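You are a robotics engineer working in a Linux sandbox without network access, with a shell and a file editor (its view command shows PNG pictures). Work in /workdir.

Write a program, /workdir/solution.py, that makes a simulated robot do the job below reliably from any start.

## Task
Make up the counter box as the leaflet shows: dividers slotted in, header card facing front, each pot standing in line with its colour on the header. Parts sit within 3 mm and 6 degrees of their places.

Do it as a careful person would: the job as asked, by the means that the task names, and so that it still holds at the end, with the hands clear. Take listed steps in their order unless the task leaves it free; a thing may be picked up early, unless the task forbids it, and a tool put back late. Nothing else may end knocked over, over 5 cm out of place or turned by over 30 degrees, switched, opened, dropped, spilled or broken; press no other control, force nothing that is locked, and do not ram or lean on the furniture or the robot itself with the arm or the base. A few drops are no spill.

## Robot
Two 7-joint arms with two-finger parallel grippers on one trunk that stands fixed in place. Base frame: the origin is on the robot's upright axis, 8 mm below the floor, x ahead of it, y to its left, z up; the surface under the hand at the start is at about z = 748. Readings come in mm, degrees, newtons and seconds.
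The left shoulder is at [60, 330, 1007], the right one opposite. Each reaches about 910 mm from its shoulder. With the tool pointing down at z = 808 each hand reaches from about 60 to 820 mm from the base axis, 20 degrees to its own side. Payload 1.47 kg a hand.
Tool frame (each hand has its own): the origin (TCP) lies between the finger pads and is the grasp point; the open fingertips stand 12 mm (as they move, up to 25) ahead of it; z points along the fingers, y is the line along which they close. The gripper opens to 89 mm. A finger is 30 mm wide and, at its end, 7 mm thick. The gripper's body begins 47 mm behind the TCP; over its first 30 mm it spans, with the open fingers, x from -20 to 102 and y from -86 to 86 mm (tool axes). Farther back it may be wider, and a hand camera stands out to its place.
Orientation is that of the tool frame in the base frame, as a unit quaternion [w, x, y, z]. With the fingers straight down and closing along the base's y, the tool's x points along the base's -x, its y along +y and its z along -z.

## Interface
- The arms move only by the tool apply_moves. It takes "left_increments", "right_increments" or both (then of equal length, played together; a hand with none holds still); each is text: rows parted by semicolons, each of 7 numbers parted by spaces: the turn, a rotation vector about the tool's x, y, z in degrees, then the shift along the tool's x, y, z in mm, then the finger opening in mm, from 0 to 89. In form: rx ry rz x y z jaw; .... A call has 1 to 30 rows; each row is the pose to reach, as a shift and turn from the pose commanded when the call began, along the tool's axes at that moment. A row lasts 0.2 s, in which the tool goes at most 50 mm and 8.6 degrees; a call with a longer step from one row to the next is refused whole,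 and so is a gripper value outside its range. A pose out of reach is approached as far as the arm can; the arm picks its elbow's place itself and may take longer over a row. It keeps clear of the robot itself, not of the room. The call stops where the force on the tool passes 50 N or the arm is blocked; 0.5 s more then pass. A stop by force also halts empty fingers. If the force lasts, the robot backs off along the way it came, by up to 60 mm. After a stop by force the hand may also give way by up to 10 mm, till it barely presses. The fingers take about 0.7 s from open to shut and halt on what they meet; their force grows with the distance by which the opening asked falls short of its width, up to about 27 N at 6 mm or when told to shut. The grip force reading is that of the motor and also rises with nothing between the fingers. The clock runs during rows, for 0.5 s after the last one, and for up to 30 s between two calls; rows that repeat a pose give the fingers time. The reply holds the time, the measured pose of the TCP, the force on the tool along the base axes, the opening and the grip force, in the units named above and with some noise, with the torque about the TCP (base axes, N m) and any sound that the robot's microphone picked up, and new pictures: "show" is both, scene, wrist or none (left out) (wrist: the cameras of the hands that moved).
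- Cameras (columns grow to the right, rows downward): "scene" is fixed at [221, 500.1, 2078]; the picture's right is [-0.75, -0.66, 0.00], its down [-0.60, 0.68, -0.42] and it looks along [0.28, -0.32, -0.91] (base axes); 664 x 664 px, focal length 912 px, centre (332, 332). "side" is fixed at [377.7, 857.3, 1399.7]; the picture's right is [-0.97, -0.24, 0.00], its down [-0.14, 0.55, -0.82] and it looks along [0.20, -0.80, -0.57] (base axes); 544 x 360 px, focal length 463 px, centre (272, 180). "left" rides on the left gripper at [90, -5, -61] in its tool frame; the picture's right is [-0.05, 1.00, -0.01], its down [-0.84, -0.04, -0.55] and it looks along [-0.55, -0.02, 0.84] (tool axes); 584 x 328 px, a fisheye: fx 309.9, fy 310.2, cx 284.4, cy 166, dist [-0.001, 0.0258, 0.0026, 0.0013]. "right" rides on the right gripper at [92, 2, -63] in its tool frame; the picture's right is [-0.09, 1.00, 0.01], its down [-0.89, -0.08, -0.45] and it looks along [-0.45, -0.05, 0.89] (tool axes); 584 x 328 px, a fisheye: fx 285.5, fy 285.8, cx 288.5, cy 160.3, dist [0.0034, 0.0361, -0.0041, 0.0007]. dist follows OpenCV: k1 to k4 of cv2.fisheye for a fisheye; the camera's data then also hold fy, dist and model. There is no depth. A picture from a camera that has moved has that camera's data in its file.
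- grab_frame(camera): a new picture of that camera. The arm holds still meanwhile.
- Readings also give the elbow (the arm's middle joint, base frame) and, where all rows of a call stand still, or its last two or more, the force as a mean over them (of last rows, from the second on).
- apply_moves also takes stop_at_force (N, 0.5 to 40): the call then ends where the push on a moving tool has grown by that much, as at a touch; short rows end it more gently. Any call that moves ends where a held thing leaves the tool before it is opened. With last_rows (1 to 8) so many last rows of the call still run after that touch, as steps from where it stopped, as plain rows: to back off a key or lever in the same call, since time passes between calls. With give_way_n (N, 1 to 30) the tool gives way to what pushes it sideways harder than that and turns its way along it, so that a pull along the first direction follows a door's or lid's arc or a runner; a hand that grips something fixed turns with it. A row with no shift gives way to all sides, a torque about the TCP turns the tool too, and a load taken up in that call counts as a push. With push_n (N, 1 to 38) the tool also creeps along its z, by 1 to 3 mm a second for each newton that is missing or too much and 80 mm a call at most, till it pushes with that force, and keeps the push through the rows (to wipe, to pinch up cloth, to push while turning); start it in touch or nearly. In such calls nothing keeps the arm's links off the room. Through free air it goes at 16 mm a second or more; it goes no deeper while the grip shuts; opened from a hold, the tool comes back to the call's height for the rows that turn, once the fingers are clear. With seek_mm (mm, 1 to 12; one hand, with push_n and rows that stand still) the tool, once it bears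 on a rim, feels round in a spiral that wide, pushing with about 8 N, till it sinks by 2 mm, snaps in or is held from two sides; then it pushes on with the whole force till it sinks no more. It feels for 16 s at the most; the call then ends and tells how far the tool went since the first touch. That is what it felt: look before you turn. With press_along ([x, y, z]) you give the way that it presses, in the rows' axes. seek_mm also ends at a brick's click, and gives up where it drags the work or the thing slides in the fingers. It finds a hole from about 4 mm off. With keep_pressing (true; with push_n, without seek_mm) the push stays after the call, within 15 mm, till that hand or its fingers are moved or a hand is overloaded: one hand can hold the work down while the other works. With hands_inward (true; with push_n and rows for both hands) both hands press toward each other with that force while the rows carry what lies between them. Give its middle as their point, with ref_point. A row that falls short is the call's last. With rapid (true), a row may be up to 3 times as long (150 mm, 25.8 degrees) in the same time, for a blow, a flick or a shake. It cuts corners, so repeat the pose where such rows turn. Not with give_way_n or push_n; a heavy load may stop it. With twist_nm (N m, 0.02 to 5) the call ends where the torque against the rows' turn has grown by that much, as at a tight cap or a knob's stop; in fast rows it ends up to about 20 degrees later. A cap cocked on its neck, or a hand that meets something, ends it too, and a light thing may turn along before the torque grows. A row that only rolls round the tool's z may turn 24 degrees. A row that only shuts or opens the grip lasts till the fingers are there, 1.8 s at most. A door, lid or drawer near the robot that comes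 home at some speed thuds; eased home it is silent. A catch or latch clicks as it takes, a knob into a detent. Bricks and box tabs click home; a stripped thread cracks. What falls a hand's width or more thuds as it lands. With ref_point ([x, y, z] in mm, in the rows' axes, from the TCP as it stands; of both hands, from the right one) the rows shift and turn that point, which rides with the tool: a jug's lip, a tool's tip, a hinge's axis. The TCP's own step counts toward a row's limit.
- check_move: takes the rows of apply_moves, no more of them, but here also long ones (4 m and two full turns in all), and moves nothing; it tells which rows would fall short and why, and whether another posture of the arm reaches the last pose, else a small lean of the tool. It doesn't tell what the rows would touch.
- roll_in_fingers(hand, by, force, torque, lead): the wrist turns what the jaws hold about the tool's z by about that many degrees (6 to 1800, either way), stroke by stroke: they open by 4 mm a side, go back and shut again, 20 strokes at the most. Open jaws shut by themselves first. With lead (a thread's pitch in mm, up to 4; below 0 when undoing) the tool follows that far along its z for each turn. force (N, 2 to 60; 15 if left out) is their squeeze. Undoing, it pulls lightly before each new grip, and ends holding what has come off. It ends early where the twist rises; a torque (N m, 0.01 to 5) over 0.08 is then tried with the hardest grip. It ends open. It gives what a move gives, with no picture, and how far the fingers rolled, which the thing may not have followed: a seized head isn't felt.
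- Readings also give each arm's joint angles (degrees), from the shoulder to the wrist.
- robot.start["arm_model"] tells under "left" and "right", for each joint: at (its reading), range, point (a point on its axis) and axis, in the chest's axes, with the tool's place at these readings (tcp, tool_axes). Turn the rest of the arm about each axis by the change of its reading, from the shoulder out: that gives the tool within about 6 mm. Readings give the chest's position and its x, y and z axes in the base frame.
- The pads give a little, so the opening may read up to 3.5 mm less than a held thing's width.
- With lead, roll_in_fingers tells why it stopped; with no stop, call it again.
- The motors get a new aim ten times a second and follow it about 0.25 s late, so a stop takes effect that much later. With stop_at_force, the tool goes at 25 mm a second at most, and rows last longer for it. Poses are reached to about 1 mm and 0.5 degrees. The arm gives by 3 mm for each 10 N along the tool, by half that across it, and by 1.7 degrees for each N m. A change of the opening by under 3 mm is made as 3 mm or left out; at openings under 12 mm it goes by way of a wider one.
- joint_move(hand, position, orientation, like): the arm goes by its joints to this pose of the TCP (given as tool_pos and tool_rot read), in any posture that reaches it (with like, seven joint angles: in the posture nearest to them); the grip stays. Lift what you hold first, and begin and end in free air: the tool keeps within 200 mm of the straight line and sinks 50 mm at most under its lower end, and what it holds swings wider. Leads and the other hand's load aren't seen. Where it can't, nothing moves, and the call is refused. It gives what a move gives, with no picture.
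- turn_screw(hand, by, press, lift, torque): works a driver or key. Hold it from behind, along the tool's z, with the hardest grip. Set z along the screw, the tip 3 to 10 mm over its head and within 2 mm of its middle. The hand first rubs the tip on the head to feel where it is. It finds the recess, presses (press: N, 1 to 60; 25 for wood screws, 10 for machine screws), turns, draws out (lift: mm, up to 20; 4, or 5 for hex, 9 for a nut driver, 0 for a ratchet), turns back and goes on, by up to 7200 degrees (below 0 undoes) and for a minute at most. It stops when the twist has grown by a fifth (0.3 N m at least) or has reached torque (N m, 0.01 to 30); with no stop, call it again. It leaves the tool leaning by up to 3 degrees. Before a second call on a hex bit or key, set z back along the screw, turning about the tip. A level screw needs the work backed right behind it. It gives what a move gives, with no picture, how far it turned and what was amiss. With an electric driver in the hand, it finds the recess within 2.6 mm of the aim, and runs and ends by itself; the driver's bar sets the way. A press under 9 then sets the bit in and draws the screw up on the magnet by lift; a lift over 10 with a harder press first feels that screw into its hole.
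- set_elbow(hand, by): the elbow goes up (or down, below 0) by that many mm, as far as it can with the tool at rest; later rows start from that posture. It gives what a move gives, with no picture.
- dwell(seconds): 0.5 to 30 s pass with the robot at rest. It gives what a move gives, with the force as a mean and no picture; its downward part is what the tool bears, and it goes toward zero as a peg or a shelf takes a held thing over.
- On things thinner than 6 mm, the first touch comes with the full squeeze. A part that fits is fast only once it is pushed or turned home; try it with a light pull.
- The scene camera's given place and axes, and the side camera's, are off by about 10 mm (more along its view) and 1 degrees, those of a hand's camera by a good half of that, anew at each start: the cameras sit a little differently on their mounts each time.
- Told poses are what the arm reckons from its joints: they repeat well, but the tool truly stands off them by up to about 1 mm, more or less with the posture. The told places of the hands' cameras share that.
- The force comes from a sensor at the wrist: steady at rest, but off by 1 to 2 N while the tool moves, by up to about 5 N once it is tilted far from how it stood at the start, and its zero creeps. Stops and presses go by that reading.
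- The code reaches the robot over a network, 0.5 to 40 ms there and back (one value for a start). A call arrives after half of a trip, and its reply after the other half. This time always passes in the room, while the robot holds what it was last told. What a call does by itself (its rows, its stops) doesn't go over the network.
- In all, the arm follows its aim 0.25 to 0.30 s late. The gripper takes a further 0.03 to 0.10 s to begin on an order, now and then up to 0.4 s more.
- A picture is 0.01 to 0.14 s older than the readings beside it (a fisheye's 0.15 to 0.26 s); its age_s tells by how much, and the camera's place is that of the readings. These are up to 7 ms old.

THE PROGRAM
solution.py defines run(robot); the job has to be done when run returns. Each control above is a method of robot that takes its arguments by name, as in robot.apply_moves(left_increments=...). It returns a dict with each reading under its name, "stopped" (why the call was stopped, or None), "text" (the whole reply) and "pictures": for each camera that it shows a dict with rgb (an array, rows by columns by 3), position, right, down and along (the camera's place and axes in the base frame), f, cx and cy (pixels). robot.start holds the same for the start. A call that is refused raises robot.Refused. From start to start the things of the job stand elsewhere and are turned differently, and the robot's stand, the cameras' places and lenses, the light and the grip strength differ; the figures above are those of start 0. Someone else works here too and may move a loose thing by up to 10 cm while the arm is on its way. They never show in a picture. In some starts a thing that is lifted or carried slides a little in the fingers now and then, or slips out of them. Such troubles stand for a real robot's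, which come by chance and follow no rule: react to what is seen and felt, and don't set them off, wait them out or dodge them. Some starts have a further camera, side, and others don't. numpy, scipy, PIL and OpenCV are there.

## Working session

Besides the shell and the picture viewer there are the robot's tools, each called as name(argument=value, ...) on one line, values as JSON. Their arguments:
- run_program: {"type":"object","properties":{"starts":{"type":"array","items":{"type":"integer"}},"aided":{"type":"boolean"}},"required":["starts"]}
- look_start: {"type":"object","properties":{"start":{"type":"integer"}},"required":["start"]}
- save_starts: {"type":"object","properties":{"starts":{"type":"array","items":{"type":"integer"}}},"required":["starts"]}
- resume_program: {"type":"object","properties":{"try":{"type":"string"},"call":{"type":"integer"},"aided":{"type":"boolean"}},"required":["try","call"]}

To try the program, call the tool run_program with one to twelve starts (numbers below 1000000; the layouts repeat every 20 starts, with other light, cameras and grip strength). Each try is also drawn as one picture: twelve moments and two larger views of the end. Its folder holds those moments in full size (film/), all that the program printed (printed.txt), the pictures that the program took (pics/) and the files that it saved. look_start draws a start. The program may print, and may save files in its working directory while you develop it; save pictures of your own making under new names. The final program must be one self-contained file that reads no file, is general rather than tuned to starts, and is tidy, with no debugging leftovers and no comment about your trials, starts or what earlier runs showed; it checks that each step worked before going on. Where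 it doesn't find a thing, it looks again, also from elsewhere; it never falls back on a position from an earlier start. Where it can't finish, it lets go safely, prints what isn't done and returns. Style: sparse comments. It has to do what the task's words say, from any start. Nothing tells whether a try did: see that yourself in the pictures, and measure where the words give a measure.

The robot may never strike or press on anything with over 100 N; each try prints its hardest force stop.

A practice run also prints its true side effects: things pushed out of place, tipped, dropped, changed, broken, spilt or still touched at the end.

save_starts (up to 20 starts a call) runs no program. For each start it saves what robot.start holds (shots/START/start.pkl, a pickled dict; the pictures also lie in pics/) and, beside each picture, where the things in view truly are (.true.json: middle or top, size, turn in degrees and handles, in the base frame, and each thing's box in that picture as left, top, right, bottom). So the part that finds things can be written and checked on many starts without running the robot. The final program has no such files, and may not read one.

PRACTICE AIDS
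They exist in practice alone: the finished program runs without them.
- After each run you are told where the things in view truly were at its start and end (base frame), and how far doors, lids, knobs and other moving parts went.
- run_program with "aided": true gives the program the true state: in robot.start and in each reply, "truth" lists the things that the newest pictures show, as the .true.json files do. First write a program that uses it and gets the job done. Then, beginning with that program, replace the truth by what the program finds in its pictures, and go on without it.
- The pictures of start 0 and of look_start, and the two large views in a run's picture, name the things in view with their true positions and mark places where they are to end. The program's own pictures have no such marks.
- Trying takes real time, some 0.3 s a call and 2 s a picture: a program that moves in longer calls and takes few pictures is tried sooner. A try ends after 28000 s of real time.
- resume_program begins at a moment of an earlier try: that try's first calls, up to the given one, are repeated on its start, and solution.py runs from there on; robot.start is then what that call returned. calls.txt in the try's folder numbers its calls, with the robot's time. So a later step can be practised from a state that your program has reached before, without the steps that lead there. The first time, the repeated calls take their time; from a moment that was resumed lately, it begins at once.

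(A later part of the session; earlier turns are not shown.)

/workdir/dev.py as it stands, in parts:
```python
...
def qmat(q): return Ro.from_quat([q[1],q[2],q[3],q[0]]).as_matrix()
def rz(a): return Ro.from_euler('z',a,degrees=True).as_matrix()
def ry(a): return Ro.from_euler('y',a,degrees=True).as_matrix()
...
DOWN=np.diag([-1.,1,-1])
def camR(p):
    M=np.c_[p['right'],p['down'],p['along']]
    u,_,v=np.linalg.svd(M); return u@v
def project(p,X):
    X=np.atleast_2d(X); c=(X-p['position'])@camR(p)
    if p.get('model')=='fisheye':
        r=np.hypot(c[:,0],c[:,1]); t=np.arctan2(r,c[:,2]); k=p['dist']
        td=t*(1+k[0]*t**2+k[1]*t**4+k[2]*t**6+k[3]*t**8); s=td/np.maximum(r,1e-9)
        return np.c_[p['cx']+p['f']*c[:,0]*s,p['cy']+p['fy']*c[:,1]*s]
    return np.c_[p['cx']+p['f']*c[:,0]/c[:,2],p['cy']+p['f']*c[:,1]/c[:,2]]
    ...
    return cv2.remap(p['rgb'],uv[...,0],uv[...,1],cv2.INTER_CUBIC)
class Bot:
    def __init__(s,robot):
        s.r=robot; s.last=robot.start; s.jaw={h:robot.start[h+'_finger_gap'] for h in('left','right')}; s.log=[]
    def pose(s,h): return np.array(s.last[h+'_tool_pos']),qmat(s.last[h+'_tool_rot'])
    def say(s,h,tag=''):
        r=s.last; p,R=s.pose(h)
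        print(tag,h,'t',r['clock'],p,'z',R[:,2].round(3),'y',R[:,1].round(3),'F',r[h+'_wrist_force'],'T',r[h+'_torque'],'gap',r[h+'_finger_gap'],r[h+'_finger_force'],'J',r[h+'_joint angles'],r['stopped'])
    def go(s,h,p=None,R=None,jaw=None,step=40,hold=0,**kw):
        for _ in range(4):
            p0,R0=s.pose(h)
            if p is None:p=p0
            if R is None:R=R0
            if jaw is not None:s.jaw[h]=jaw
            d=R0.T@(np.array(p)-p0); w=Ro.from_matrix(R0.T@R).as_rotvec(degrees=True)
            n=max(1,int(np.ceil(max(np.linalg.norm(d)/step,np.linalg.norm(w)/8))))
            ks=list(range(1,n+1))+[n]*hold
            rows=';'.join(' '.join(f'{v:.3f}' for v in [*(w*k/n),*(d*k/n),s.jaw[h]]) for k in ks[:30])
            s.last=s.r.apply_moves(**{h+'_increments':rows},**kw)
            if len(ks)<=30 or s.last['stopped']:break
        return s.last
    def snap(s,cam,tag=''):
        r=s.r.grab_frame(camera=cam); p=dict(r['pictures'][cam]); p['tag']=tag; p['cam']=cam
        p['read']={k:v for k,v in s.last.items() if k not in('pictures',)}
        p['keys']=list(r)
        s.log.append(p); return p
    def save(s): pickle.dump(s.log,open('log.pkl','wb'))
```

View /workdir/tmp/a.png

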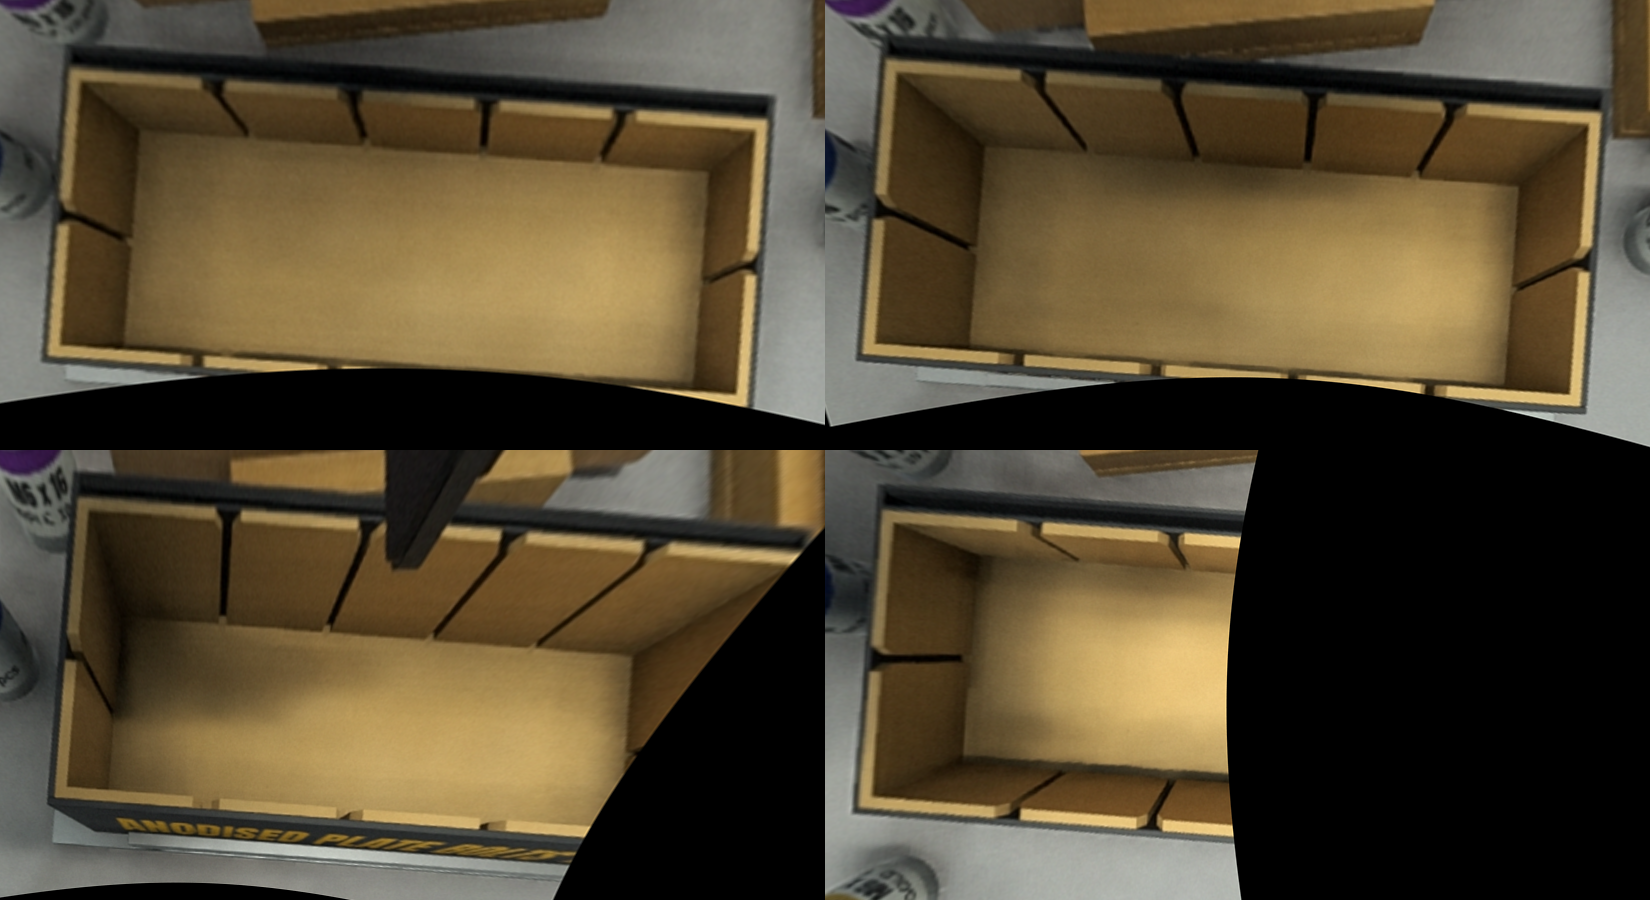

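```bash
cd /workdir; cat > fit1.py <<'E'
from dev import *
from scipy.optimize import least_squares
from scipy.ndimage import map_coordinates, gaussian_filter
import sys
def fix(p,c):
    R=camR(p); q=dict(p); R2=R@Ro.from_rotvec(c[3:6],degrees=True).as_matrix()
    q['position']=p['position']+R@c[:3]; q['right'],q['down'],q['along']=R2.T
    if len(c)>6: q['f']=p['f']*(1+c[6]/100); q['fy']=p['fy']*(1+c[6]/100)
    return q
names=['ox','oy','ix','iy','pitch','ch','depth','slot','bx','fx','ey']
S0=np.array([56,137,51.5,132.5,53.5,5,42,2,66,58,139.])
def model(S):
    ox,oy,ix,iy,pitch,ch,depth,slot,bx,fx,ey=S
    E=[]
    ex,eyy,ez=np.eye(3)
    for s in(-1,1):
        for k in range(-2,3):
            for d in np.linspace(-17,17,6):
                E.append(([s*ox,k*pitch+d,0],eyy,-s*ex,0,ex*0))
                E.append(([s*ix,k*pitch+d,0],eyy,s*ex,1,-s*ex))
                E.append(([s*ix,k*pitch+d,-depth],eyy,-s*ex,2,-s*ex))
        for k in(-1.5,-.5,.5,1.5):
            for e in(-1,1):
                E.append(([s*(ox+ix)/2,k*pitch+e*ch,0],ex,e*eyy,3,ex*0))
                for z in (-12,-20,-28):
                    E.append(([s*ix,k*pitch+e*slot,z],ez,e*eyy,4,-s*ex))
        for d in [-46,-39,-32,-25,-18,-11,11,18,25,32,39,46]:
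            E.append(([d,s*oy,0],ex,-s*eyy,0,ex*0))
            E.append(([d,s*iy,0],ex,s*eyy,1,-s*eyy))
            if abs(d)<40:E.append(([d,s*iy,-depth],ex,-s*eyy,2,-s*eyy))
        for e in(-1,1):
            E.append(([e*ch,s*(oy+iy)/2,0],eyy,e*ex,3,ex*0))
    return [np.array([e[i] for e in E],float) for i in range(5)]
def world(P,b): return P@rz(b[3]).T+b[:3]
def measure(p,img,P,T,N,rng):
    a=project(p,P); t=project(p,P+T*.5)-a; t/=np.linalg.norm(t,axis=1)[:,None]
    n=np.c_[-t[:,1],t[:,0]]; n*=np.sign(((project(p,P+N*.5)-a)*n).sum(1))[:,None]
    s=np.arange(-rng-1,rng+1.01,.25)
    G=a[:,None]+s[None,:,None]*n[:,None]
    v=map_coordinates(img,[G[...,1],G[...,0]],order=3,mode='nearest')
    g=v[:,4:]-v[:,:-4]; s=s[2:-2]
    k=np.clip(g.argmax(1),1,g.shape[1]-2); i=np.arange(len(k))
    g0,g1,g2=g[i,k-1],g[i,k],g[i,k+1]
    off=s[k]+.25*np.clip(.5*(g0-g2)/np.minimum(g0-2*g1+g2,-1e-6),-1,1)
    ok=(g1>8)&(g1>=g0)&(g1>=g2)&(a[:,0]>4)&(a[:,0]<579)&(a[:,1]>4)&(a[:,1]<323)
    return a+off[:,None]*n,n,ok
if __name__=='__main__':
    L=[p for p in pickle.load(open('runs/002_start0/log.pkl','rb')) if p['cam']=='left']
    for p in L:p['img']=gaussian_filter(p['rgb'][...,0].astype(float),.5)
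    x=np.r_[614,85,792,-3.8,np.zeros(6),0,S0]
    for it,rng in enumerate([7,6,5,4,3,2,2,1.5,1.5,1.5]):
        b,c,S=x[:4],x[4:11],x[11:]
        P,T,N,K,V=model(S); R=rz(b[3]); obs=[]
        for p in L:
            q=fix(p,c); W=world(P,b)
            u,n,ok=measure(q,p['img'],W,T@R.T,N@R.T,rng)
            d=q['position']-W; d/=np.linalg.norm(d,axis=1)[:,None]
            ok&=(np.abs(V).sum(1)==0)|((d*(V@R.T)).sum(1)>.15)
            if it<4: ok&=K<2
            if it<7: ok&=K!=4
            obs.append((u,n,ok))
        def res(x,full=False):
            b,c,S=x[:4],x[4:11],x[11:]; W=world(model(S)[0],b)
            r=[((project(fix(p,c),W[ok])-u[ok])*n[ok]).sum(1) for p,(u,n,ok) in zip(L,obs)]
            if full:return r
            return np.r_[np.concatenate(r),c[:3]/20,c[3:6]/2,c[6]*(100 if it<8 or len(sys.argv)<2 else .01),(S-S0)*(1 if it<3 else .01)]
        o=least_squares(res,x,loss='soft_l1' if it<4 else 'cauchy',f_scale=.4); x=o.x
        print(it,x[:11],dict(zip(names[:8],x[11:].round(2).tolist())))
    for p,r,(u,n,ok) in zip(L,res(x,True),obs):
        print(p['tag'],len(r),np.median(abs(r)).round(2),[ (k,int((K[ok]==k).sum()),np.median(r[K[ok]==k]).round(2).item()) for k in range(5) if (K[ok]==k).any()])
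    pickle.dump(x,open('tmp/x.pkl','wb'))
E
python3 fit1.py; python3 fit1.py f | tail -12 | head -1
```

```text
0 [611.5   85.78 796.04  -4.37   2.88  -3.69   4.33  -0.38  -0.04   0.09   0.  ] {'ox': 55.76, 'oy': 134.5, 'ix': 51.45, 'iy': 130.18, 'pitch': 53.33, 'ch': 5.0, 'depth': 42.0, 'slot': 2.0}
1 [611.58  85.5  796.07  -4.38   2.9   -3.5    4.33  -0.35  -0.07   0.08   0.  ] {'ox': 55.73, 'oy': 134.67, 'ix': 51.41, 'iy': 130.33, 'pitch': 53.52, 'ch': 5.0, 'depth': 42.0, 'slot': 2.0}
2 [611.59  85.5  796.08  -4.38   2.92  -3.5    4.32  -0.35  -0.08   0.07   0.  ] {'ox': 55.73, 'oy': 134.67, 'ix': 51.41, 'iy': 130.33, 'pitch': 53.51, 'ch': 5.0, 'depth': 42.0, 'slot': 2.0}
3 [611.59  85.5  796.08  -4.38   2.92  -3.51   4.34  -0.35  -0.08   0.07   0.  ] {'ox': 55.72, 'oy': 134.65, 'ix': 51.41, 'iy': 130.31, 'pitch': 53.68, 'ch': 5.0, 'depth': 42.0, 'slot': 2.0}
4 [611.6   85.44 796.26  -4.37   2.86  -3.47   4.27  -0.37  -0.05   0.07   0.  ] {'ox': 55.72, 'oy': 134.66, 'ix': 51.4, 'iy': 130.37, 'pitch': 52.84, 'ch': 4.7, 'depth': 41.67, 'slot': 2.0}
5 [611.58  85.45 796.23  -4.38   2.87  -3.52   4.3   -0.38  -0.05   0.08   0.  ] {'ox': 55.71, 'oy': 134.65, 'ix': 51.42, 'iy': 130.36, 'pitch': 52.74, 'ch': 4.74, 'depth': 41.67, 'slot': 2.0}
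6 [611.58  85.44 796.24  -4.38   2.87  -3.51   4.3   -0.38  -0.06   0.08   0.  ] {'ox': 55.71, 'oy': 134.64, 'ix': 51.41, 'iy': 130.36, 'pitch': 52.71, 'ch': 4.76, 'depth': 41.68, 'slot': 2.0}
7 [611.65  85.32 796.42  -4.36   2.89  -3.38   4.31  -0.38  -0.06   0.04   0.  ] {'ox': 55.68, 'oy': 134.61, 'ix': 51.37, 'iy': 130.26, 'pitch': 52.82, 'ch': 4.75, 'depth': 41.65, 'slot': 1.76}
8 [611.67  85.27 796.47  -4.36   2.89  -3.34   4.31  -0.38  -0.07   0.04   0.  ] {'ox': 55.68, 'oy': 134.61, 'ix': 51.36, 'iy': 130.24, 'pitch': 52.84, 'ch': 4.77, 'depth': 41.64, 'slot': 1.71}
9 [611.68  85.26 796.47  -4.36   2.9   -3.33   4.31  -0.38  -0.07   0.04   0.  ] {'ox': 55.68, 'oy': 134.61, 'ix': 51.36, 'iy': 130.23, 'pitch': 52.84, 'ch': 4.76, 'depth': 41.64, 'slot': 1.7}
a 197 0.32 [(0, 60, -0.25), (1, 50, 0.51), (2, 49, -0.32), (3, 14, 0.26), (4, 24, -0.04)]
b 201 0.31 [(0, 70, -0.31), (1, 51, 0.38), (2, 40, -0.32), (3, 16, 0.16), (4, 24, -0.05)]
c 152 0.32 [(0, 61, -0.02), (1, 39, 0.35), (2, 32, -0.19), (3, 7, 0.13), (4, 13, 1.48)]
d 146 0.27 [(0, 38, -0.11), (1, 37, -0.12), (2, 39, 0.24), (3, 8, -0.42), (4, 24, -0.09)]
e 159 0.22 [(0, 64, -0.19), (1, 31, -0.04), (2, 28, 0.08), (3, 17, -0.16), (4, 19, 0.01)]
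f 125 0.26 [(0, 43, 0.02), (1, 42, -0.23), (2, 7, 0.31), (3, 9, -0.1), (4, 24, -0.13)]
g 145 0.51 [(0, 45, 0.17), (1, 46, -0.13), (2, 34, 0.37), (3, 6, -0.43), (4, 14, -0.94)]
h 180 0.39 [(0, 49, 0.35), (1, 50, -0.09), (2, 46, -0.01), (3, 11, 0.31), (4, 24, 0.07)]
i 55 0.34 [(0, 17, 0.03), (1, 17, -0.33), (2, 21, 0.59)]
shut 184 0.21 [(0, 71, 0.23), (1, 36, 0.07), (2, 35, -0.01), (3, 18, -0.02), (4, 24, 0.11)]
40 192 0.21 [(0, 78, 0.21), (1, 36, 0.07), (2, 35, -0.04), (3, 19, -0.01), (4, 24, 0.05)]
9 [611.67  85.24 796.45  -4.36   3.03  -3.4    3.66  -0.4   -0.11   0.03   0.32] {'ox': 55.7, 'oy': 134.55, 'ix': 51.38, 'iy': 130.15, 'pitch': 52.82, 'ch': 4.78, 'depth': 41.65, 'slot': 1.69}
```

```bash
cd /workdir; python3 - <<'E'
s=open('dev.py').read()
s=s[:s.index('class Bot:')]+'''class Bot:
    def __init__(s,robot):
        s.r=robot; s.last=robot.start; s.jaw={h:robot.start[h+'_finger_gap'] for h in('left','right')}; s.log=[]
        s.cmd={h:s.pose(h) for h in s.jaw}
    def pose(s,h): return np.array(s.last[h+'_tool_pos']),qmat(s.last[h+'_tool_rot'])
    def say(s,h,tag=''):
        r=s.last; p,R=s.pose(h); c,C=s.cmd[h]
        print(tag,h[0],'t',r['clock'],p,'err',p-c,Ro.from_matrix(R@C.T).as_rotvec(degrees=True),'F',r[h+'_wrist_force'],'T',r[h+'_torque'],'gap',r[h+'_finger_gap'],r[h+'_finger_force'],'J',[int(j) for j in r[h+'_joint angles']],r['stopped'] or '',{k:v for k,v in r.items() if not k.startswith(('left_','right_','chest')) and k not in('text','clock','stopped','truth','pictures') and 'allow a turn' not in k} or '')
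    def go(s,h,p=None,R=None,jaw=None,step=40,hold=0,**kw):
        for _ in range(4):
            p0,R0=s.cmd[h]
            if p is None:p=p0
            if R is None:R=R0
            if jaw is not None:s.jaw[h]=jaw
            d=R0.T@(np.array(p)-p0); w=Ro.from_matrix(R0.T@R).as_rotvec(degrees=True)
            n=max(1,int(np.ceil(max(np.linalg.norm(d)/step,np.linalg.norm(w)/8))))
            ks=list(range(1,n+1))+[n]*hold
            rows=';'.join(' '.join(f'{v:.4f}' for v in [*(w*k/n),*(d*k/n),s.jaw[h]]) for k in ks[:30])
            s.last=s.r.apply_moves(**{h+'_increments':rows},**kw)
            k=ks[:30][-1]/n
            s.cmd[h]=(p0+R0@d*k,R0@Ro.from_rotvec(w*k,degrees=True).as_matrix())
            if s.last['stopped']: s.cmd[h]=s.pose(h)
            if len(ks)<=30 or s.last['stopped']:break
        return s.last
    def snap(s,cam,tag=''):
        r=s.r.grab_frame(camera=cam); p=dict(r['pictures'][cam]); p['tag']=tag; p['cam']=cam
        p['read']={k:v for k,v in s.last.items() if k not in('pictures',)}
        p['keys']=list(r); p['truth']=r.get('truth')
        s.log.append(p); return p
    def truth(s,name,cam='scene'):
        t=s.snap(cam,name)['truth']
        o=[(x['centre'],x['yaw'],x['tilt'],x['foot_top_z']) for x in t if name in x['name']]
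        print('   TRUTH',name,o); return o
    def save(s): pickle.dump(s.log,open('log.pkl','wb'))
'''
open('dev.py','w').write(s)
E
cat > solution.py <<'E'
import sys,os
sys.path.insert(0,'/workdir')
from dev import *
def run(robot):
    b=Bot(robot)
    h='right'
    for p in ([600,-200,920],[640,-120,900],[600,-150,930]):
        b.go(h,p,DOWN); b.say(h,'move')
        b.go(h); b.say(h,'zero')
        b.go(h,hold=4); b.say(h,'zero5')
        b.go(h,np.array(p)+[0.5,0.5,0]); b.say(h,'+.5')
        b.go(h,np.array(p)+[1,1,0]); b.say(h,'+.5')
        b.go(h,np.array(p)+[1,1,-5]); b.say(h,'z-5')
        b.go(h,np.array(p)+[1,1,-15],step=2); b.say(h,'z-10')
    b.go(h,[700,-180,880],DOWN@ry(-5)); b.snap(h,'shorts')
    b.go(h,[720,-160,860],rz(90)@DOWN@ry(-20)); b.say(h); b.snap(h,'shorts side')
    b.go(h,[700,-60,930],DOWN); b.say(h)
    b.go(h,[770,-80,900],DOWN@ry(-50)); b.say(h); b.snap(h,'leaflet')
    b.go(h,[750,20,900],DOWN@ry(-60)); b.say(h); b.snap(h,'leaflet')
    b.go(h,[500,-400,1000],DOWN,jaw=0); b.say(h)
    h='left'
    b.go(h,[720,90,880],DOWN@ry(-5)); b.say(h); b.snap(h,'long')
    b.go(h,[720,90,850],DOWN@ry(-30),jaw=0); b.say(h); b.snap(h,'long')
    b.go(h,[720,90,850],DOWN@ry(-15)); 
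    b.go(h,[705,90,800],DOWN@ry(-15)); b.say(h)
    b.go(h,[705,90,740],stop_at_force=4,step=4); b.say(h,'touch'); b.snap('side'); b.snap(h)
    b.go(h); b.say(h,'zero')
    b.go(h,b.cmd[h][0]+[0,0,8]); b.say(h,'up')
    b.go(h,b.cmd[h][0]+[25,0,0],stop_at_force=12,step=2); b.say(h,'push'); b.truth('long','side')
    b.go(h,b.cmd[h][0]+[-8,0,60]); b.say(h,'up'); b.truth('long','side')
    b.save()
E
```

```text
(no output)
```

run_program(starts=[0], aided=true)

```text
start 0: the program ran to its end; ended at 52 s after 46 calls; force stops 0; side effects: none; picture: runs/003_start0/film.png
truly, at the start (base frame, mm): long divider middle [744.0, 78.0, 773.0], turned 95.0 degrees; short divider middle [727.0, -124.0, 773.0], turned -180.0 degrees; short divider middle [727.0, -160.0, 773.0], turned -180.0 degrees; short divider middle [727.0, -196.0, 773.0], turned -180.0 degrees; short divider middle [727.0, -232.0, 773.0], turned 180.0 degrees; header card middle [815.0, 257.0, 817.0], turned -106.0 degrees; red bolt pot middle [672.0, 351.0, 777.0], turned -114.0 degrees; red bolt pot middle [629.0, -125.0, 777.0], turned -72.0 degrees; gold bolt pot middle [464.0, -139.0, 777.0], turned -39.0 degrees; gold bolt pot middle [503.0, 254.0, 777.0], turned 1.0 degrees; green bolt pot middle [587.0, 354.0, 777.0], turned 60.0 degrees; green bolt pot middle [679.0, 426.0, 777.0], turned 136.0 degrees; blue bolt pot middle [623.0, -215.0, 777.0], turned 116.0 degrees; blue bolt pot middle [651.0, 275.0, 777.0], turned 168.0 degrees; purple bolt pot middle [731.0, 248.0, 777.0], turned -164.0 degrees; purple bolt pot middle [550.0, -220.0, 777.0], turned -108.0 degrees
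truly, at the end (base frame, mm): long divider middle [752.0, 78.0, 773.0], turned 94.0 degrees; short divider middle [727.0, -124.0, 773.0], turned -180.0 degrees; short divider middle [727.0, -160.0, 773.0], turned -180.0 degrees; short divider middle [727.0, -196.0, 773.0], turned -180.0 degrees; short divider middle [727.0, -232.0, 773.0], turned 180.0 degrees; header card middle [815.0, 257.0, 817.0], turned -106.0 degrees; red bolt pot middle [672.0, 351.0, 777.0], turned -114.0 degrees; red bolt pot middle [629.0, -125.0, 777.0], turned -72.0 degrees; gold bolt pot middle [464.0, -139.0, 777.0], turned -39.0 degrees; gold bolt pot middle [503.0, 254.0, 777.0], turned 1.0 degrees; green bolt pot middle [587.0, 354.0, 777.0], turned 60.0 degrees; green bolt pot middle [679.0, 426.0, 777.0], turned 136.0 degrees; blue bolt pot middle [623.0, -215.0, 777.0], turned 116.0 degrees; blue bolt pot middle [651.0, 275.0, 777.0], turned 168.0 degrees; purple bolt pot middle [731.0, 248.0, 777.0], turned -164.0 degrees; purple bolt pot middle [550.0, -220.0, 777.0], turned -108.0 degrees
s)'}
 r t 30.0 [ 746.1 -127.6  901.4] err [ 46.1 -67.6 -28.6] [ 0.23 -1.61 -6.99] F [-0.1, -0.1, -0.2] T [0.0, -0.01, 0.01] gap 88.7 0.2 J [6, 75, 78, 20, -74, 97, -146]  {'right hand out of reach, approached as far as the arm can': 'row 7 (row 7: the arm is stretched; short by 9.0 mm and 6.0 degrees)'}
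 r t 32.1 [ 813.2 -155.7  873. ] err [ 43.2 -75.7 -27. ] [-0.09 -1.54 -7.13] F [-0.1, 0.5, 0.6] T [-0.03, 0.1, -0.04] gap 88.7 0.2 J [-26, 68, 67, 83, -119, 51, -96]  
 r t 34.1 [805.8 -55.1 872.6] err [ 55.8 -75.1 -27.4] [-0.04 -1.45 -7.04] F [0.6, 0.1, 0.7] T [0.02, 0.16, -0.02] gap 88.7 0.1 J [-12, 70, 64, 79, -132, 58, -82]  
 r t 38.2 [ 503.2 -440.9  964.6] err [  3.2 -40.9 -35.4] [ 0.11 -1.72 -6.88] F [0.0, 0.0, 0.0] T [-0.01, 0.02, 0.01] gap 0.0 21.9 J [-94, 57, 106, 116, -55, 86, -146]  
 l t 40.6 [720.2  90.5 880.5] err [0.2 0.5 0.5] [0.   0.19 0.  ] F [-0.1, -0.2, 0.6] T [0.01, -0.04, 0.0] gap 88.7 0.0 J [26, 50, -11, 58, 8, 67, -163]  
 l t 42.1 [719.3  90.3 849.9] err [-0.7  0.3 -0.1] [ 0.03 -0.02 -0.11] F [-0.1, -0.2, -0.3] T [0.02, -0.05, 0.01] gap 0.0 22.2 J [40, 39, -22, 96, 2, 18, -156]  
 l t 44.1 [705.2  90.3 799.9] err [ 0.2  0.3 -0.1] [ 0.13 -0.17 -0.1 ] F [-0.2, -0.3, 0.3] T [0.05, -0.01, 0.0] gap 0.0 21.5 J [33, 45, -15, 85, 7, 36, -161]  
touch l t 45.7 [705.2  89.7 789.1] err [0. 0. 0.] [0. 0. 0.] F [-0.2, -0.1, 0.3] T [0.02, -0.01, 0.01] gap 0.0 22.1 J [33, 46, -14, 85, 7, 35, -161] stopped in row 5 (left hand): the force on the tool changed by as much as was asked; the commanded pose now lies on the row's line, as far along as the tool got {'stopped in row 5 (left hand)': "the force on the tool changed by as much as was asked; the commanded pose now lies on the row's line, as far along as the tool got"}
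zero l t 46.6 [705.5  89.8 789.2] err [0.3 0.1 0.1] [0. 0. 0.] F [0.0, -0.1, -0.1] T [0.01, -0.01, 0.0] gap 0.0 22.2 J [33, 46, -14, 85, 7, 35, -161]  
up l t 47.3 [705.1  90.  796.5] err [-0.1  0.3 -0.6] [0. 0. 0.] F [0.1, -0.3, 0.1] T [0.03, 0.0, 0.01] gap 0.0 21.7 J [33, 45, -14, 85, 7, 36, -161]  
push l t 50.5 [729.5  90.1 796.7] err [-0.7  0.4 -0.4] [0.   0.11 0.  ] F [0.2, 0.0, -0.1] T [-0.01, 0.01, 0.0] gap 0.0 21.5 J [30, 50, -13, 77, 7, 39, -162]  
   TRUTH long [([753.0, 78.0, 773.0], 94.0, 3, [754.0, 793.0])]
up l t 51.7 [722.2  90.3 857.2] err [0.  0.6 0.1] [0. 0. 0.] F [-0.1, -0.2, 0.1] T [0.03, -0.02, 0.0] gap 0.0 21.7 J [31, 43, -14, 78, 5, 45, -161]  
   TRUTH long [([752.0, 78.0, 773.0], 94.0, 0, [754.0, 792.0])]
```

```bash
cd /workdir; cut -c1-330 runs/003_start0/printed.txt | head -26; python3 -c "
from dev import *
L=pickle.load(open('runs/003_start0/log.pkl','rb'))
print([(p['cam'],p['tag']) for p in L])
ims=[cv2.resize(L[k]['rgb'][...,::-1],(964,541),interpolation=cv2.INTER_CUBIC) for k in (0,1,2,3,4,5)]
cv2.imwrite('tmp/a.png',np.vstack([np.hstack(ims[i:i+2]) for i in (0,2,4)]))
"
```

```text
move r t 2.0 [ 599.9 -199.6  919.7] err [-0.1  0.4 -0.3] [-0.11  0.23 -0.  ] F [0.3, 0.0, -0.1] T [-0.02, 0.05, 0.0] gap 88.7 0.0 J [41, 21, -32, 100, 13, 61, -175]  
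zero r t 2.8 [ 599.8 -199.5  920.1] err [-0.2  0.5  0.1] [-0.    0.11 -0.11] F [0.2, 0.0, 0.1] T [-0.01, 0.03, 0.0] gap 88.7 0.0 J [41, 21, -32, 100, 13, 61, -175]  
zero5 r t 4.3 [ 599.8 -199.5  920.1] err [-0.2  0.5  0.1] [-0.    0.11 -0.11] F [0.1, 0.0, -0.1] T [-0.01, 0.04, 0.01] gap 88.7 0.0 J [41, 21, -32, 100, 13, 61, -175]  
+.5 r t 5.1 [ 600.7 -198.9  920. ] err [0.2 0.6 0. ] [-0.    0.11 -0.11] F [0.1, -0.1, 0.0] T [-0.01, 0.02, 0.0] gap 88.7 0.0 J [41, 21, -32, 100, 13, 61, -175]  
+.5 r t 5.9 [ 601.6 -198.3  920.2] err [0.6 0.7 0.2] [-0.    0.11 -0.11] F [0.2, -0.1, 0.0] T [0.0, 0.04, 0.0] gap 88.7 0.2 J [41, 22, -32, 100, 13, 61, -175]  
z-5 r t 6.7 [ 601.1 -198.8  915.3] err [0.1 0.2 0.3] [-0.    0.11 -0.11] F [0.0, -0.2, -0.1] T [0.01, 0.01, 0.0] gap 88.7 0.1 J [41, 22, -32, 100, 13, 61, -175]  
z-10 r t 8.4 [ 601.4 -198.8  905.3] err [0.4 0.2 0.3] [-0.    0.11 -0.11] F [0.1, 0.0, -0.1] T [-0.02, 0.02, 0.01] gap 88.7 0.0 J [41, 22, -32, 101, 13, 59, -175]  
move r t 9.6 [ 640.4 -119.8  900.6] err [0.4 0.2 0.6] [-0.11  0.11 -0.11] F [0.2, -0.2, 0.1] T [0.02, 0.03, 0.01] gap 88.7 0.0 J [40, 34, -27, 83, 16, 65, -169]  
zero r t 10.4 [ 639.8 -119.   900. ] err [-0.2  1.   0. ] [0.11 0.   0.11] F [0.1, -0.1, -0.3] T [0.01, 0.02, 0.0] gap 88.7 0.1 J [40, 34, -26, 83, 16, 65, -169]  
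zero5 r t 11.9 [ 639.8 -119.   900. ] err [-0.2  1.   0. ] [0.11 0.   0.11] F [0.0, 0.0, -0.3] T [-0.01, 0.0, 0.0] gap 88.7 0.0 J [40, 34, -26, 83, 16, 65, -169]  
+.5 r t 12.7 [ 639.8 -119.   900. ] err [-0.7  0.5  0. ] [0.11 0.   0.11] F [0.0, 0.0, -0.2] T [0.0, 0.0, 0.0] gap 88.7 0.2 J [40, 34, -26, 83, 16, 65, -169]  
+.5 r t 13.5 [ 640.7 -118.4  900. ] err [-0.3  0.6  0. ] [0.11 0.   0.11] F [0.2, 0.0, -0.2] T [-0.02, 0.03, 0.01] gap 88.7 0.2 J [39, 34, -26, 83, 16, 65, -169]  
z-5 r t 14.2 [ 640.7 -118.4  895.5] err [-0.3  0.6  0.5] [0.11 0.   0.  ] F [0.0, 0.1, -0.1] T [-0.03, 0.0, 0.01] gap 88.7 0.0 J [39, 35, -26, 83, 16, 65, -169]  
z-10 r t 16.0 [ 640.8 -118.5  885.4] err [-0.2  0.5  0.4] [0.11 0.   0.11] F [-0.1, 0.1, -0.1] T [-0.01, 0.01, 0.0] gap 88.7 0.1 J [39, 35, -26, 84, 16, 63, -169]  
move r t 17.0 [ 599.3 -148.8  929.2] err [-0.7  1.2 -0.8] [0.23 0.   0.11] F [-0.2, 0.3, -0.6] T [-0.03, -0.02, 0.0] gap 88.7 0.0 J [42, 22, -28, 96, 12, 63, -169]  
zero r t 17.8 [ 599.6 -149.5  930.1] err [-0.4  0.5  0.1] [0.11 0.   0.  ] F [0.0, 0.1, -0.1] T [-0.03, 0.01, 0.0] gap 88.7 0.1 J [42, 23, -28, 96, 12, 64, -169]  
zero5 r t 19.3 [ 599.6 -149.5  930. ] err [-0.4  0.5  0. ] [0.11 0.   0.11] F [0.0, 0.2, -0.1] T [-0.03, 0.02, 0.0] gap 88.7 0.0 J [42, 23, -28, 96, 12, 64, -169]  
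+.5 r t 20.1 [ 600.5 -148.7  929.9] err [ 0.   0.8 -0.1] [0.11 0.   0.11] F [-0.1, 0.1, -0.3] T [-0.01, 0.0, 0.01] gap 88.7 0.0 J [42, 23, -28, 95, 12, 64, -169]  
+.5 r t 20.9 [ 600.5 -148.8  929.9] err [-0.5  0.2 -0.1] [0.11 0.   0.11] F [-0.2, 0.1, -0.2] T [-0.02, -0.01, 0.0] gap 88.7 0.1 J [42, 23, -28, 95, 12, 64, -169]  
z-5 r t 21.7 [ 600.5 -148.9  925.4] err [-0.5  0.1  0.4] [0.11 0.   0.11] F [-0.2, -0.1, -0.1] T [0.01, -0.03, 0.01] gap 88.7 0.1 J [42, 23, -28, 96, 12, 63, -169]  
z-10 r t 23.4 [ 600.9 -148.6  915.4] err [-0.1  0.4  0.4] [0.11 0.   0.11] F [0.0, -0.1, -0.2] T [0.01, 0.0, 0.01] gap 88.7 0.0 J [41, 24, -27, 97, 12, 62, -169]  
 r t 27.2 [ 709.3 -170.8  872.8] err [-10.7 -10.8  12.8] [ -6.36   6.68 -49.94] F [0.2, 0.6, -0.1] T [-0.06, 0.05, 0.0] gap 88.7 0.1 J [-33, 79, 91, 77, -78, 82, -175]  {'right hand out of reach, approached as far as the arm can': 'row 6 (row 6: joint 7 at its end (1 is at the shoulder); short by 2.0 mm and 5.0 degrees)'}
 r t 30.0 [ 746.1 -127.6  901.4] err [ 46.1 -67.6 -28.6] [ 0.23 -1.61 -6.99] F [-0.1, -0.1, -0.2] T [0.0, -0.01, 0.01] gap 88.7 0.2 J [6, 75, 78, 20, -74, 97, -146]  {'right hand out of reach, approached as far as the arm can': 'row 7 (row 7: the arm is stretched; short by 9.0 mm and 6.0 degrees)'}
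 r t 32.1 [ 813.2 -155.7  873. ] err [ 43.2 -75.7 -27. ] [-0.09 -1.54 -7.13] F [-0.1, 0.5, 0.6] T [-0.03, 0.1, -0.04] gap 88.7 0.2 J [-26, 68, 67, 83, -119, 51, -96]  
 r t 34.1 [805.8 -55.1 872.6] err [ 55.8 -75.1 -27.4] [-0.04 -1.45 -7.04] F [0.6, 0.1, 0.7] T [0.02, 0.16, -0.02] gap 88.7 0.1 J [-12, 70, 64, 79, -132, 58, -82]  
 r t 38.2 [ 503.2 -440.9  964.6] err [  3.2 -40.9 -35.4] [ 0.11 -1.72 -6.88] F [0.0, 0.0, 0.0] T [-0.01, 0.02, 0.01] gap 0.0 21.9 J [-94, 57, 106, 116, -55, 86, -146]  
[('right', 'shorts'), ('right', 'shorts side'), ('right', 'leaflet'), ('right', 'leaflet'), ('left', 'long'), ('left', 'long'), ('side', ''), ('left', ''), ('side', 'long'), ('side', 'long')]
```

View /workdir/tmp/a.png

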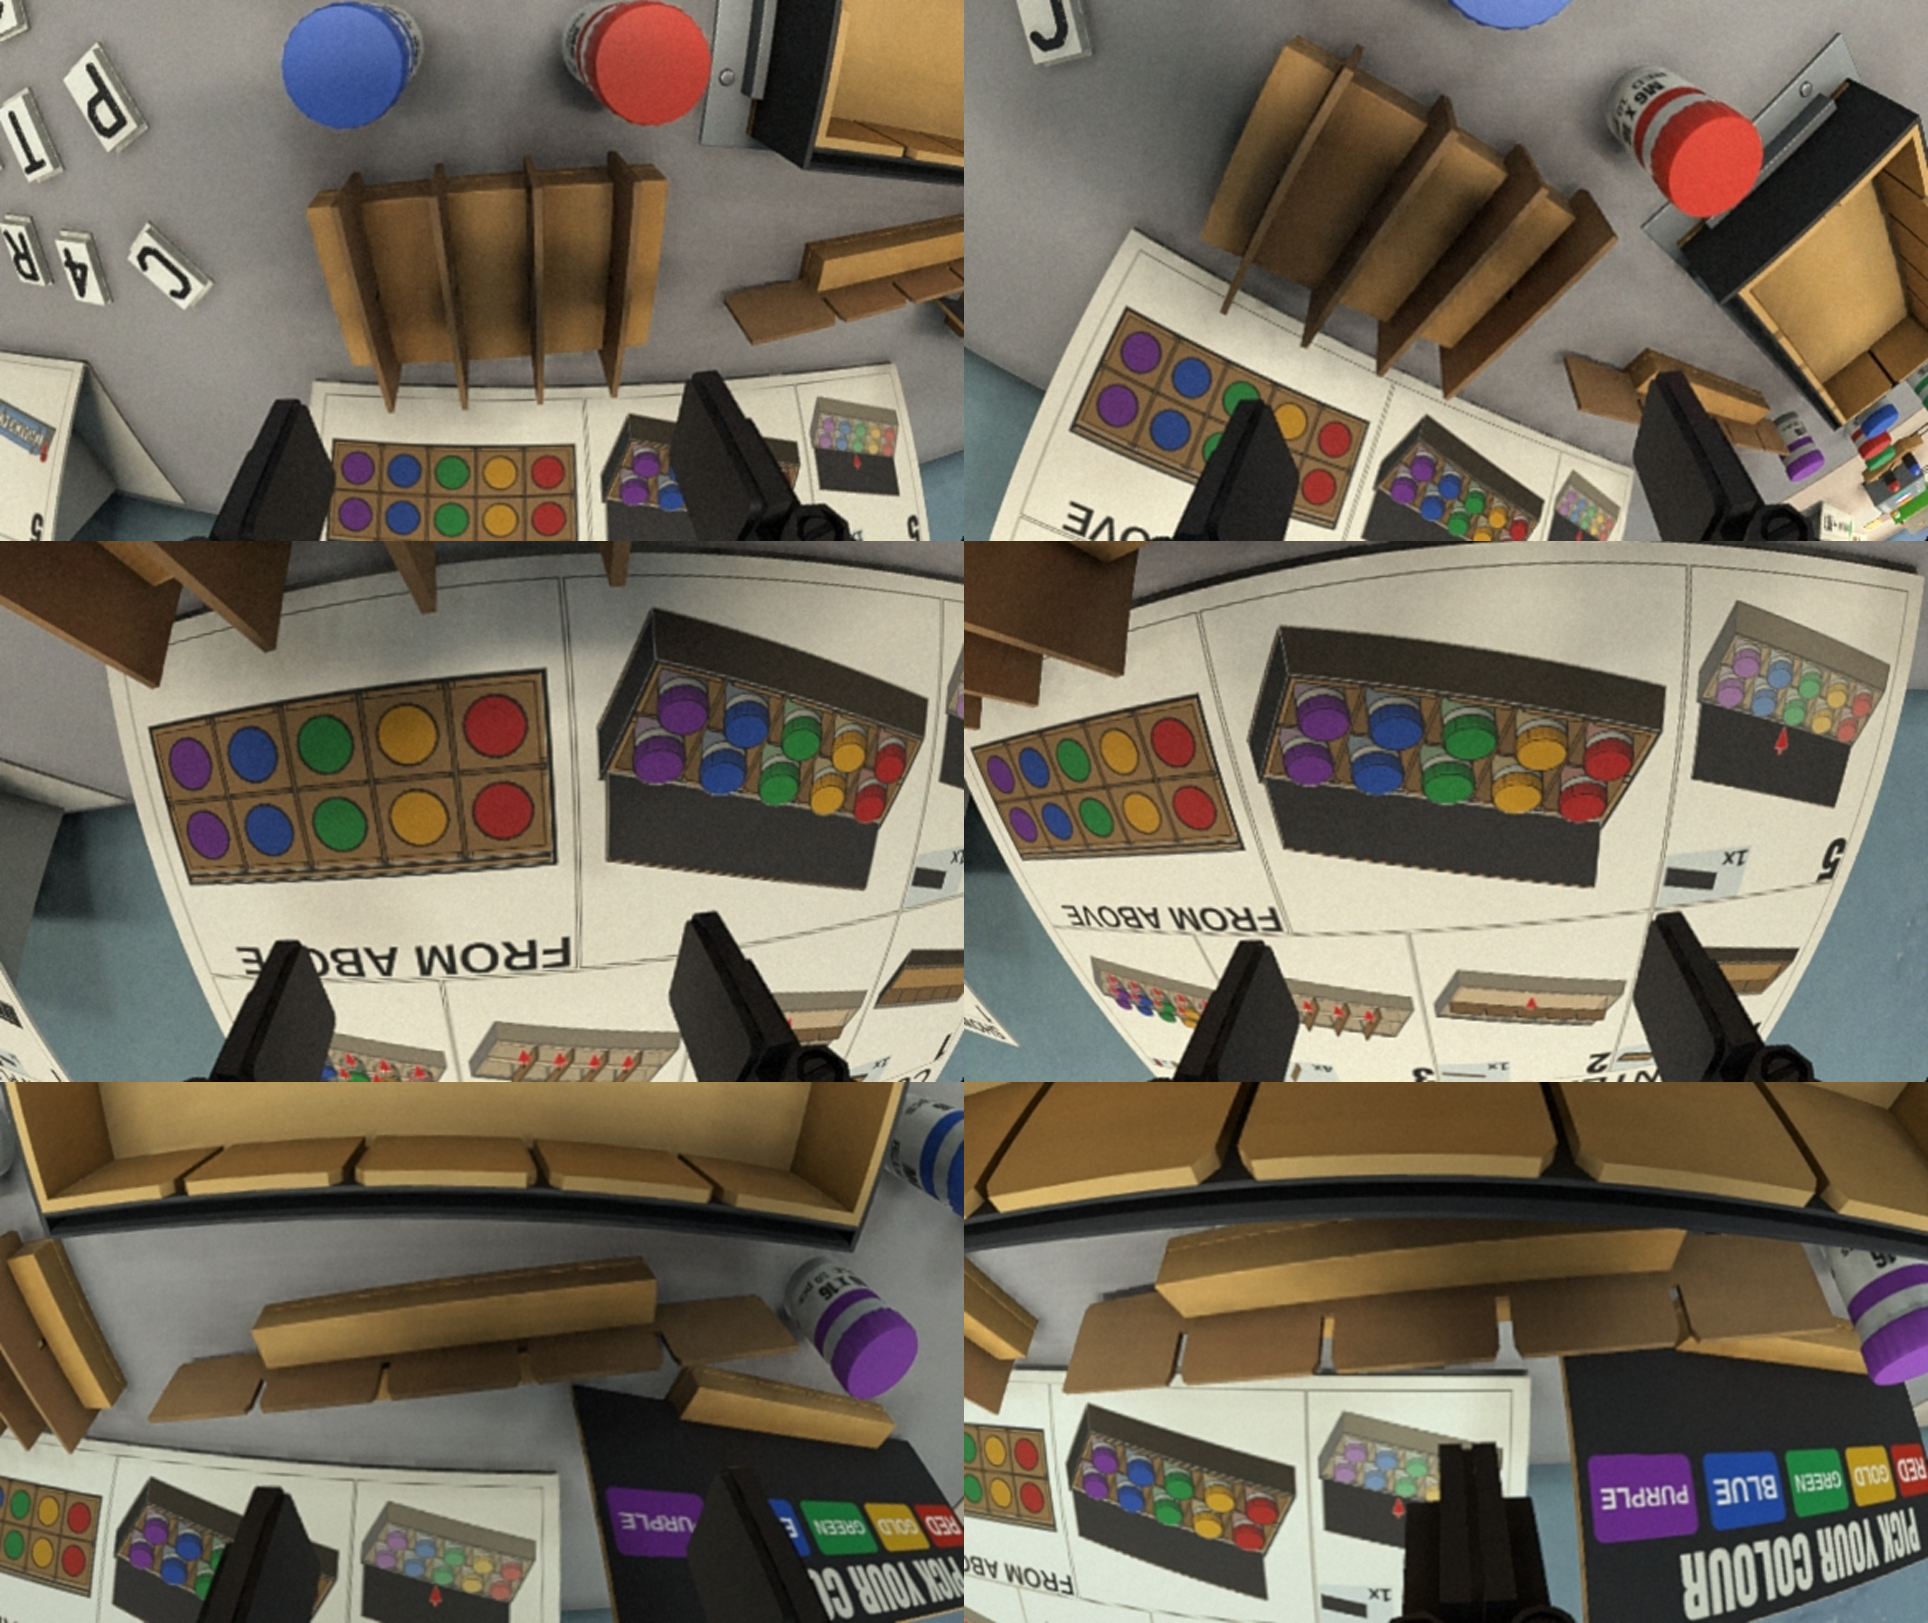

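```bash
cd /workdir; mkdir -p src; cat > src/p1_base.py <<'E'
"""Make up the counter box: long divider, four short dividers, ten pots, header card."""
import itertools
from dataclasses import dataclass, field

import cv2
import numpy as np
from scipy.optimize import least_squares
from scipy.spatial.transform import Rotation

EX, EY, EZ = np.eye(3)
OTHER = {"left": "right", "right": "left"}


class Trouble(Exception):
    """A step that did not work."""


# ---------------------------------------------------------------- geometry

def turn(rotvec):
    return Rotation.from_rotvec(rotvec, degrees=True).as_matrix()


def rotvec(R):
    return Rotation.from_matrix(R).as_rotvec(degrees=True)


def unit(v):
    return v / np.maximum(np.linalg.norm(v, axis=-1, keepdims=True), 1e-9)


def heading(v):
    return np.degrees(np.arctan2(v[1], v[0]))


def wrap(angle, period=360.0):
    return (angle + period / 2) % period - period / 2


class Pose:
    def __init__(self, p=(0, 0, 0), R=np.eye(3)):
        self.p, self.R = np.array(p, float), np.array(R, float)

    def __matmul__(self, other):
        return Pose(self.p + self.R @ other.p, self.R @ other.R)

    def __call__(self, points):
        return np.asarray(points, float) @ self.R.T + self.p

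    def inv(self):
        return Pose(-self.R.T @ self.p, self.R.T)

    def shifted(self, d):
        return Pose(self.p + d, self.R)

    def nudged(self, shift, rot=(0, 0, 0)):
        return self @ Pose(shift, turn(rot))

    def towards(self, other, t):
        return Pose(self.p + t * (other.p - self.p), self.R @ turn(t * rotvec(self.R.T @ other.R)))

    def gap(self, other):
        return np.linalg.norm(other.p - self.p), np.linalg.norm(rotvec(self.R.T @ other.R))

    @property
    def yaw(self):
        return heading(self.R[:, 0])


def flat_pose(x, y, z, yaw):
    return Pose((x, y, z), turn(yaw * EZ))


def tool_rot(yaw, lean=0.0):
    """Fingers down, the camera on the side `yaw`, the tips leaning that way by `lean`."""
    return turn(yaw * EZ) @ turn(-lean * EY) @ np.diag([1.0, -1.0, -1.0])


def tip_depth(jaw):
    """How far the fingertips stand ahead of the TCP; the fingers swing on links."""
    return np.sqrt(55.0 ** 2 - (jaw / 2 - 9.0) ** 2) - 30.0
E
cat > exp.py <<'E'
import sys,pickle
sys.path.insert(0,'/workdir'); sys.path.insert(0,'/workdir/src')
from dev import *
from p1_base import *
E
cat > solution.py <<'E'
import sys
sys.path.insert(0,'/workdir')
from exp import *
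def roll(b,h,a):
    n=int(np.ceil(abs(a)/20)); b.last=b.r.apply_moves(**{h+'_increments':';'.join(f'0 0 {a*k/n} 0 0 0 {b.jaw[h]}' for k in range(1,n+1))})
    p,R=b.cmd[h]; b.cmd[h]=(p,R@turn(a*EZ)); b.say(h,'roll')
def run(robot):
    b=Bot(robot)
    print(b.last['text'][-300:])
    roll(b,'right',150); roll(b,'left',-150 if 0 else 60); 
    b.go('left',[480,160,950],tool_rot(-90,45)); b.say('left')
    for yaw in (0,90,180-45):
        b.go('right',[480,-130,870],tool_rot(yaw,0),jaw=89,hold=1); b.say('right'); b.snap('left',f'g{yaw}')
        if yaw<100:
            b.go('right',jaw=20,hold=3); b.snap('left',f'g{yaw}s')
    b.snap('side')
    b.save()
E
```

```text
(no output)
```

run_program(starts=[0])

```text
start 0: the program ran to its end; ended at 21 s after 14 calls; force stops 0; side effects: none; picture: runs/004_start0/film.png
truly, at the start (base frame, mm): long divider middle [744.0, 78.0, 773.0], turned 95.0 degrees; short divider middle [727.0, -124.0, 773.0], turned -180.0 degrees; short divider middle [727.0, -160.0, 773.0], turned -180.0 degrees; short divider middle [727.0, -196.0, 773.0], turned -180.0 degrees; short divider middle [727.0, -232.0, 773.0], turned 180.0 degrees; header card middle [815.0, 257.0, 817.0], turned -106.0 degrees; red bolt pot middle [672.0, 351.0, 777.0], turned -114.0 degrees; red bolt pot middle [629.0, -125.0, 777.0], turned -72.0 degrees; gold bolt pot middle [464.0, -139.0, 777.0], turned -39.0 degrees; gold bolt pot middle [503.0, 254.0, 777.0], turned 1.0 degrees; green bolt pot middle [587.0, 354.0, 777.0], turned 60.0 degrees; green bolt pot middle [679.0, 426.0, 777.0], turned 136.0 degrees; blue bolt pot middle [623.0, -215.0, 777.0], turned 116.0 degrees; blue bolt pot middle [651.0, 275.0,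 777.0], turned 168.0 degrees; purple bolt pot middle [731.0, 248.0, 777.0], turned -164.0 degrees; purple bolt pot middle [550.0, -220.0, 777.0], turned -108.0 degrees
truly, at the end (base frame, mm): long divider middle [744.0, 78.0, 773.0], turned 95.0 degrees; short divider middle [727.0, -124.0, 773.0], turned -180.0 degrees; short divider middle [727.0, -160.0, 773.0], turned -180.0 degrees; short divider middle [727.0, -196.0, 773.0], turned -180.0 degrees; short divider middle [727.0, -232.0, 773.0], turned 180.0 degrees; header card middle [815.0, 257.0, 817.0], turned -106.0 degrees; red bolt pot middle [672.0, 351.0, 777.0], turned -114.0 degrees; red bolt pot middle [629.0, -125.0, 777.0], turned -72.0 degrees; gold bolt pot middle [464.0, -139.0, 777.0], turned -39.0 degrees; gold bolt pot middle [503.0, 254.0, 777.0], turned 1.0 degrees; green bolt pot middle [587.0, 354.0, 777.0], turned 60.0 degrees; green bolt pot middle [679.0, 426.0, 777.0], turned 136.0 degrees; blue bolt pot middle [623.0, -215.0, 777.0], turned 116.0 degrees; blue bolt pot middle [651.0, 275.0, 777.0], turned 168.0 degrees; purple bolt pot middle [731.0, 248.0, 777.0], turned -164.0 degrees; purple bolt pot middle [550.0, -220.0, 777.0], turned -108.0 degrees
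0, 0.0, 0.0]
right_torque: [0.0, 0.0, 0.0]
right_finger_gap: 88.7
right_finger_force: 0.0
right_joint angles: [66.1, -20.3, -37.9, 123.8, -12.9, 73.0, -146.2]
right_elbow: [63.8, -400.0, 1295.8]
chest position: [0.3, 0.1, 1007.1]
chest axes: [[1.0, -0.0004, 0.0], [0.0004, 1.0, 0.0], [0.0, 0.0, 1.0]]
roll r t 2.2 [ 426.8 -177.6 1020.9] err [-0.2  0.8  0.2] [ 0.08 -0.    0.02] F [0.0, -0.1, -0.1] T [0.0, 0.01, 0.0] gap 88.7 0.1 J [43, -16, -18, 124, -5, 71, -2]  
roll l t 4.6 [ 431.9  163.6 1047.7] err [-1.  -0.4  0.4] [0.06 0.1  0.1 ] F [0.3, 0.0, 0.2] T [0.0, 0.04, 0.01] gap 88.7 0.1 J [118, -55, -60, 114, -46, 98, -175]  
 l t 10.0 [479.9 159.2 950. ] err [-0.1 -0.8  0. ] [ 0.18 -0.04  0.11] F [-0.4, 0.6, 0.2] T [-0.04, -0.05, 0.05] gap 88.7 0.0 J [94, -49, -82, 135, -7, 42, -73]  
 r t 11.8 [ 480.2 -129.1  869.4] err [ 0.2  0.9 -0.6] [-0.   -0.11  0.  ] F [0.0, 0.0, -0.3] T [-0.01, 0.01, -0.01] gap 88.7 0.0 J [41, 6, -16, 126, 2, 47, 23]  
 r t 17.0 [ 479.9 -129.7  870.3] err [-0.1  0.3  0.3] [ 0.24  0.08 -0.16] F [0.0, 0.1, -0.2] T [-0.02, 0.01, -0.01] gap 88.7 0.0 J [34, 6, -9, 126, 1, 47, -65]  
 r t 21.0 [ 480.  -129.3  870.5] err [0.  0.7 0.5] [ 0.06 -0.15 -0.03] F [-0.1, -0.1, -0.2] T [0.0, 0.0, 0.0] gap 88.7 0.1 J [31, 6, -5, 126, 1, 47, -110]
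```

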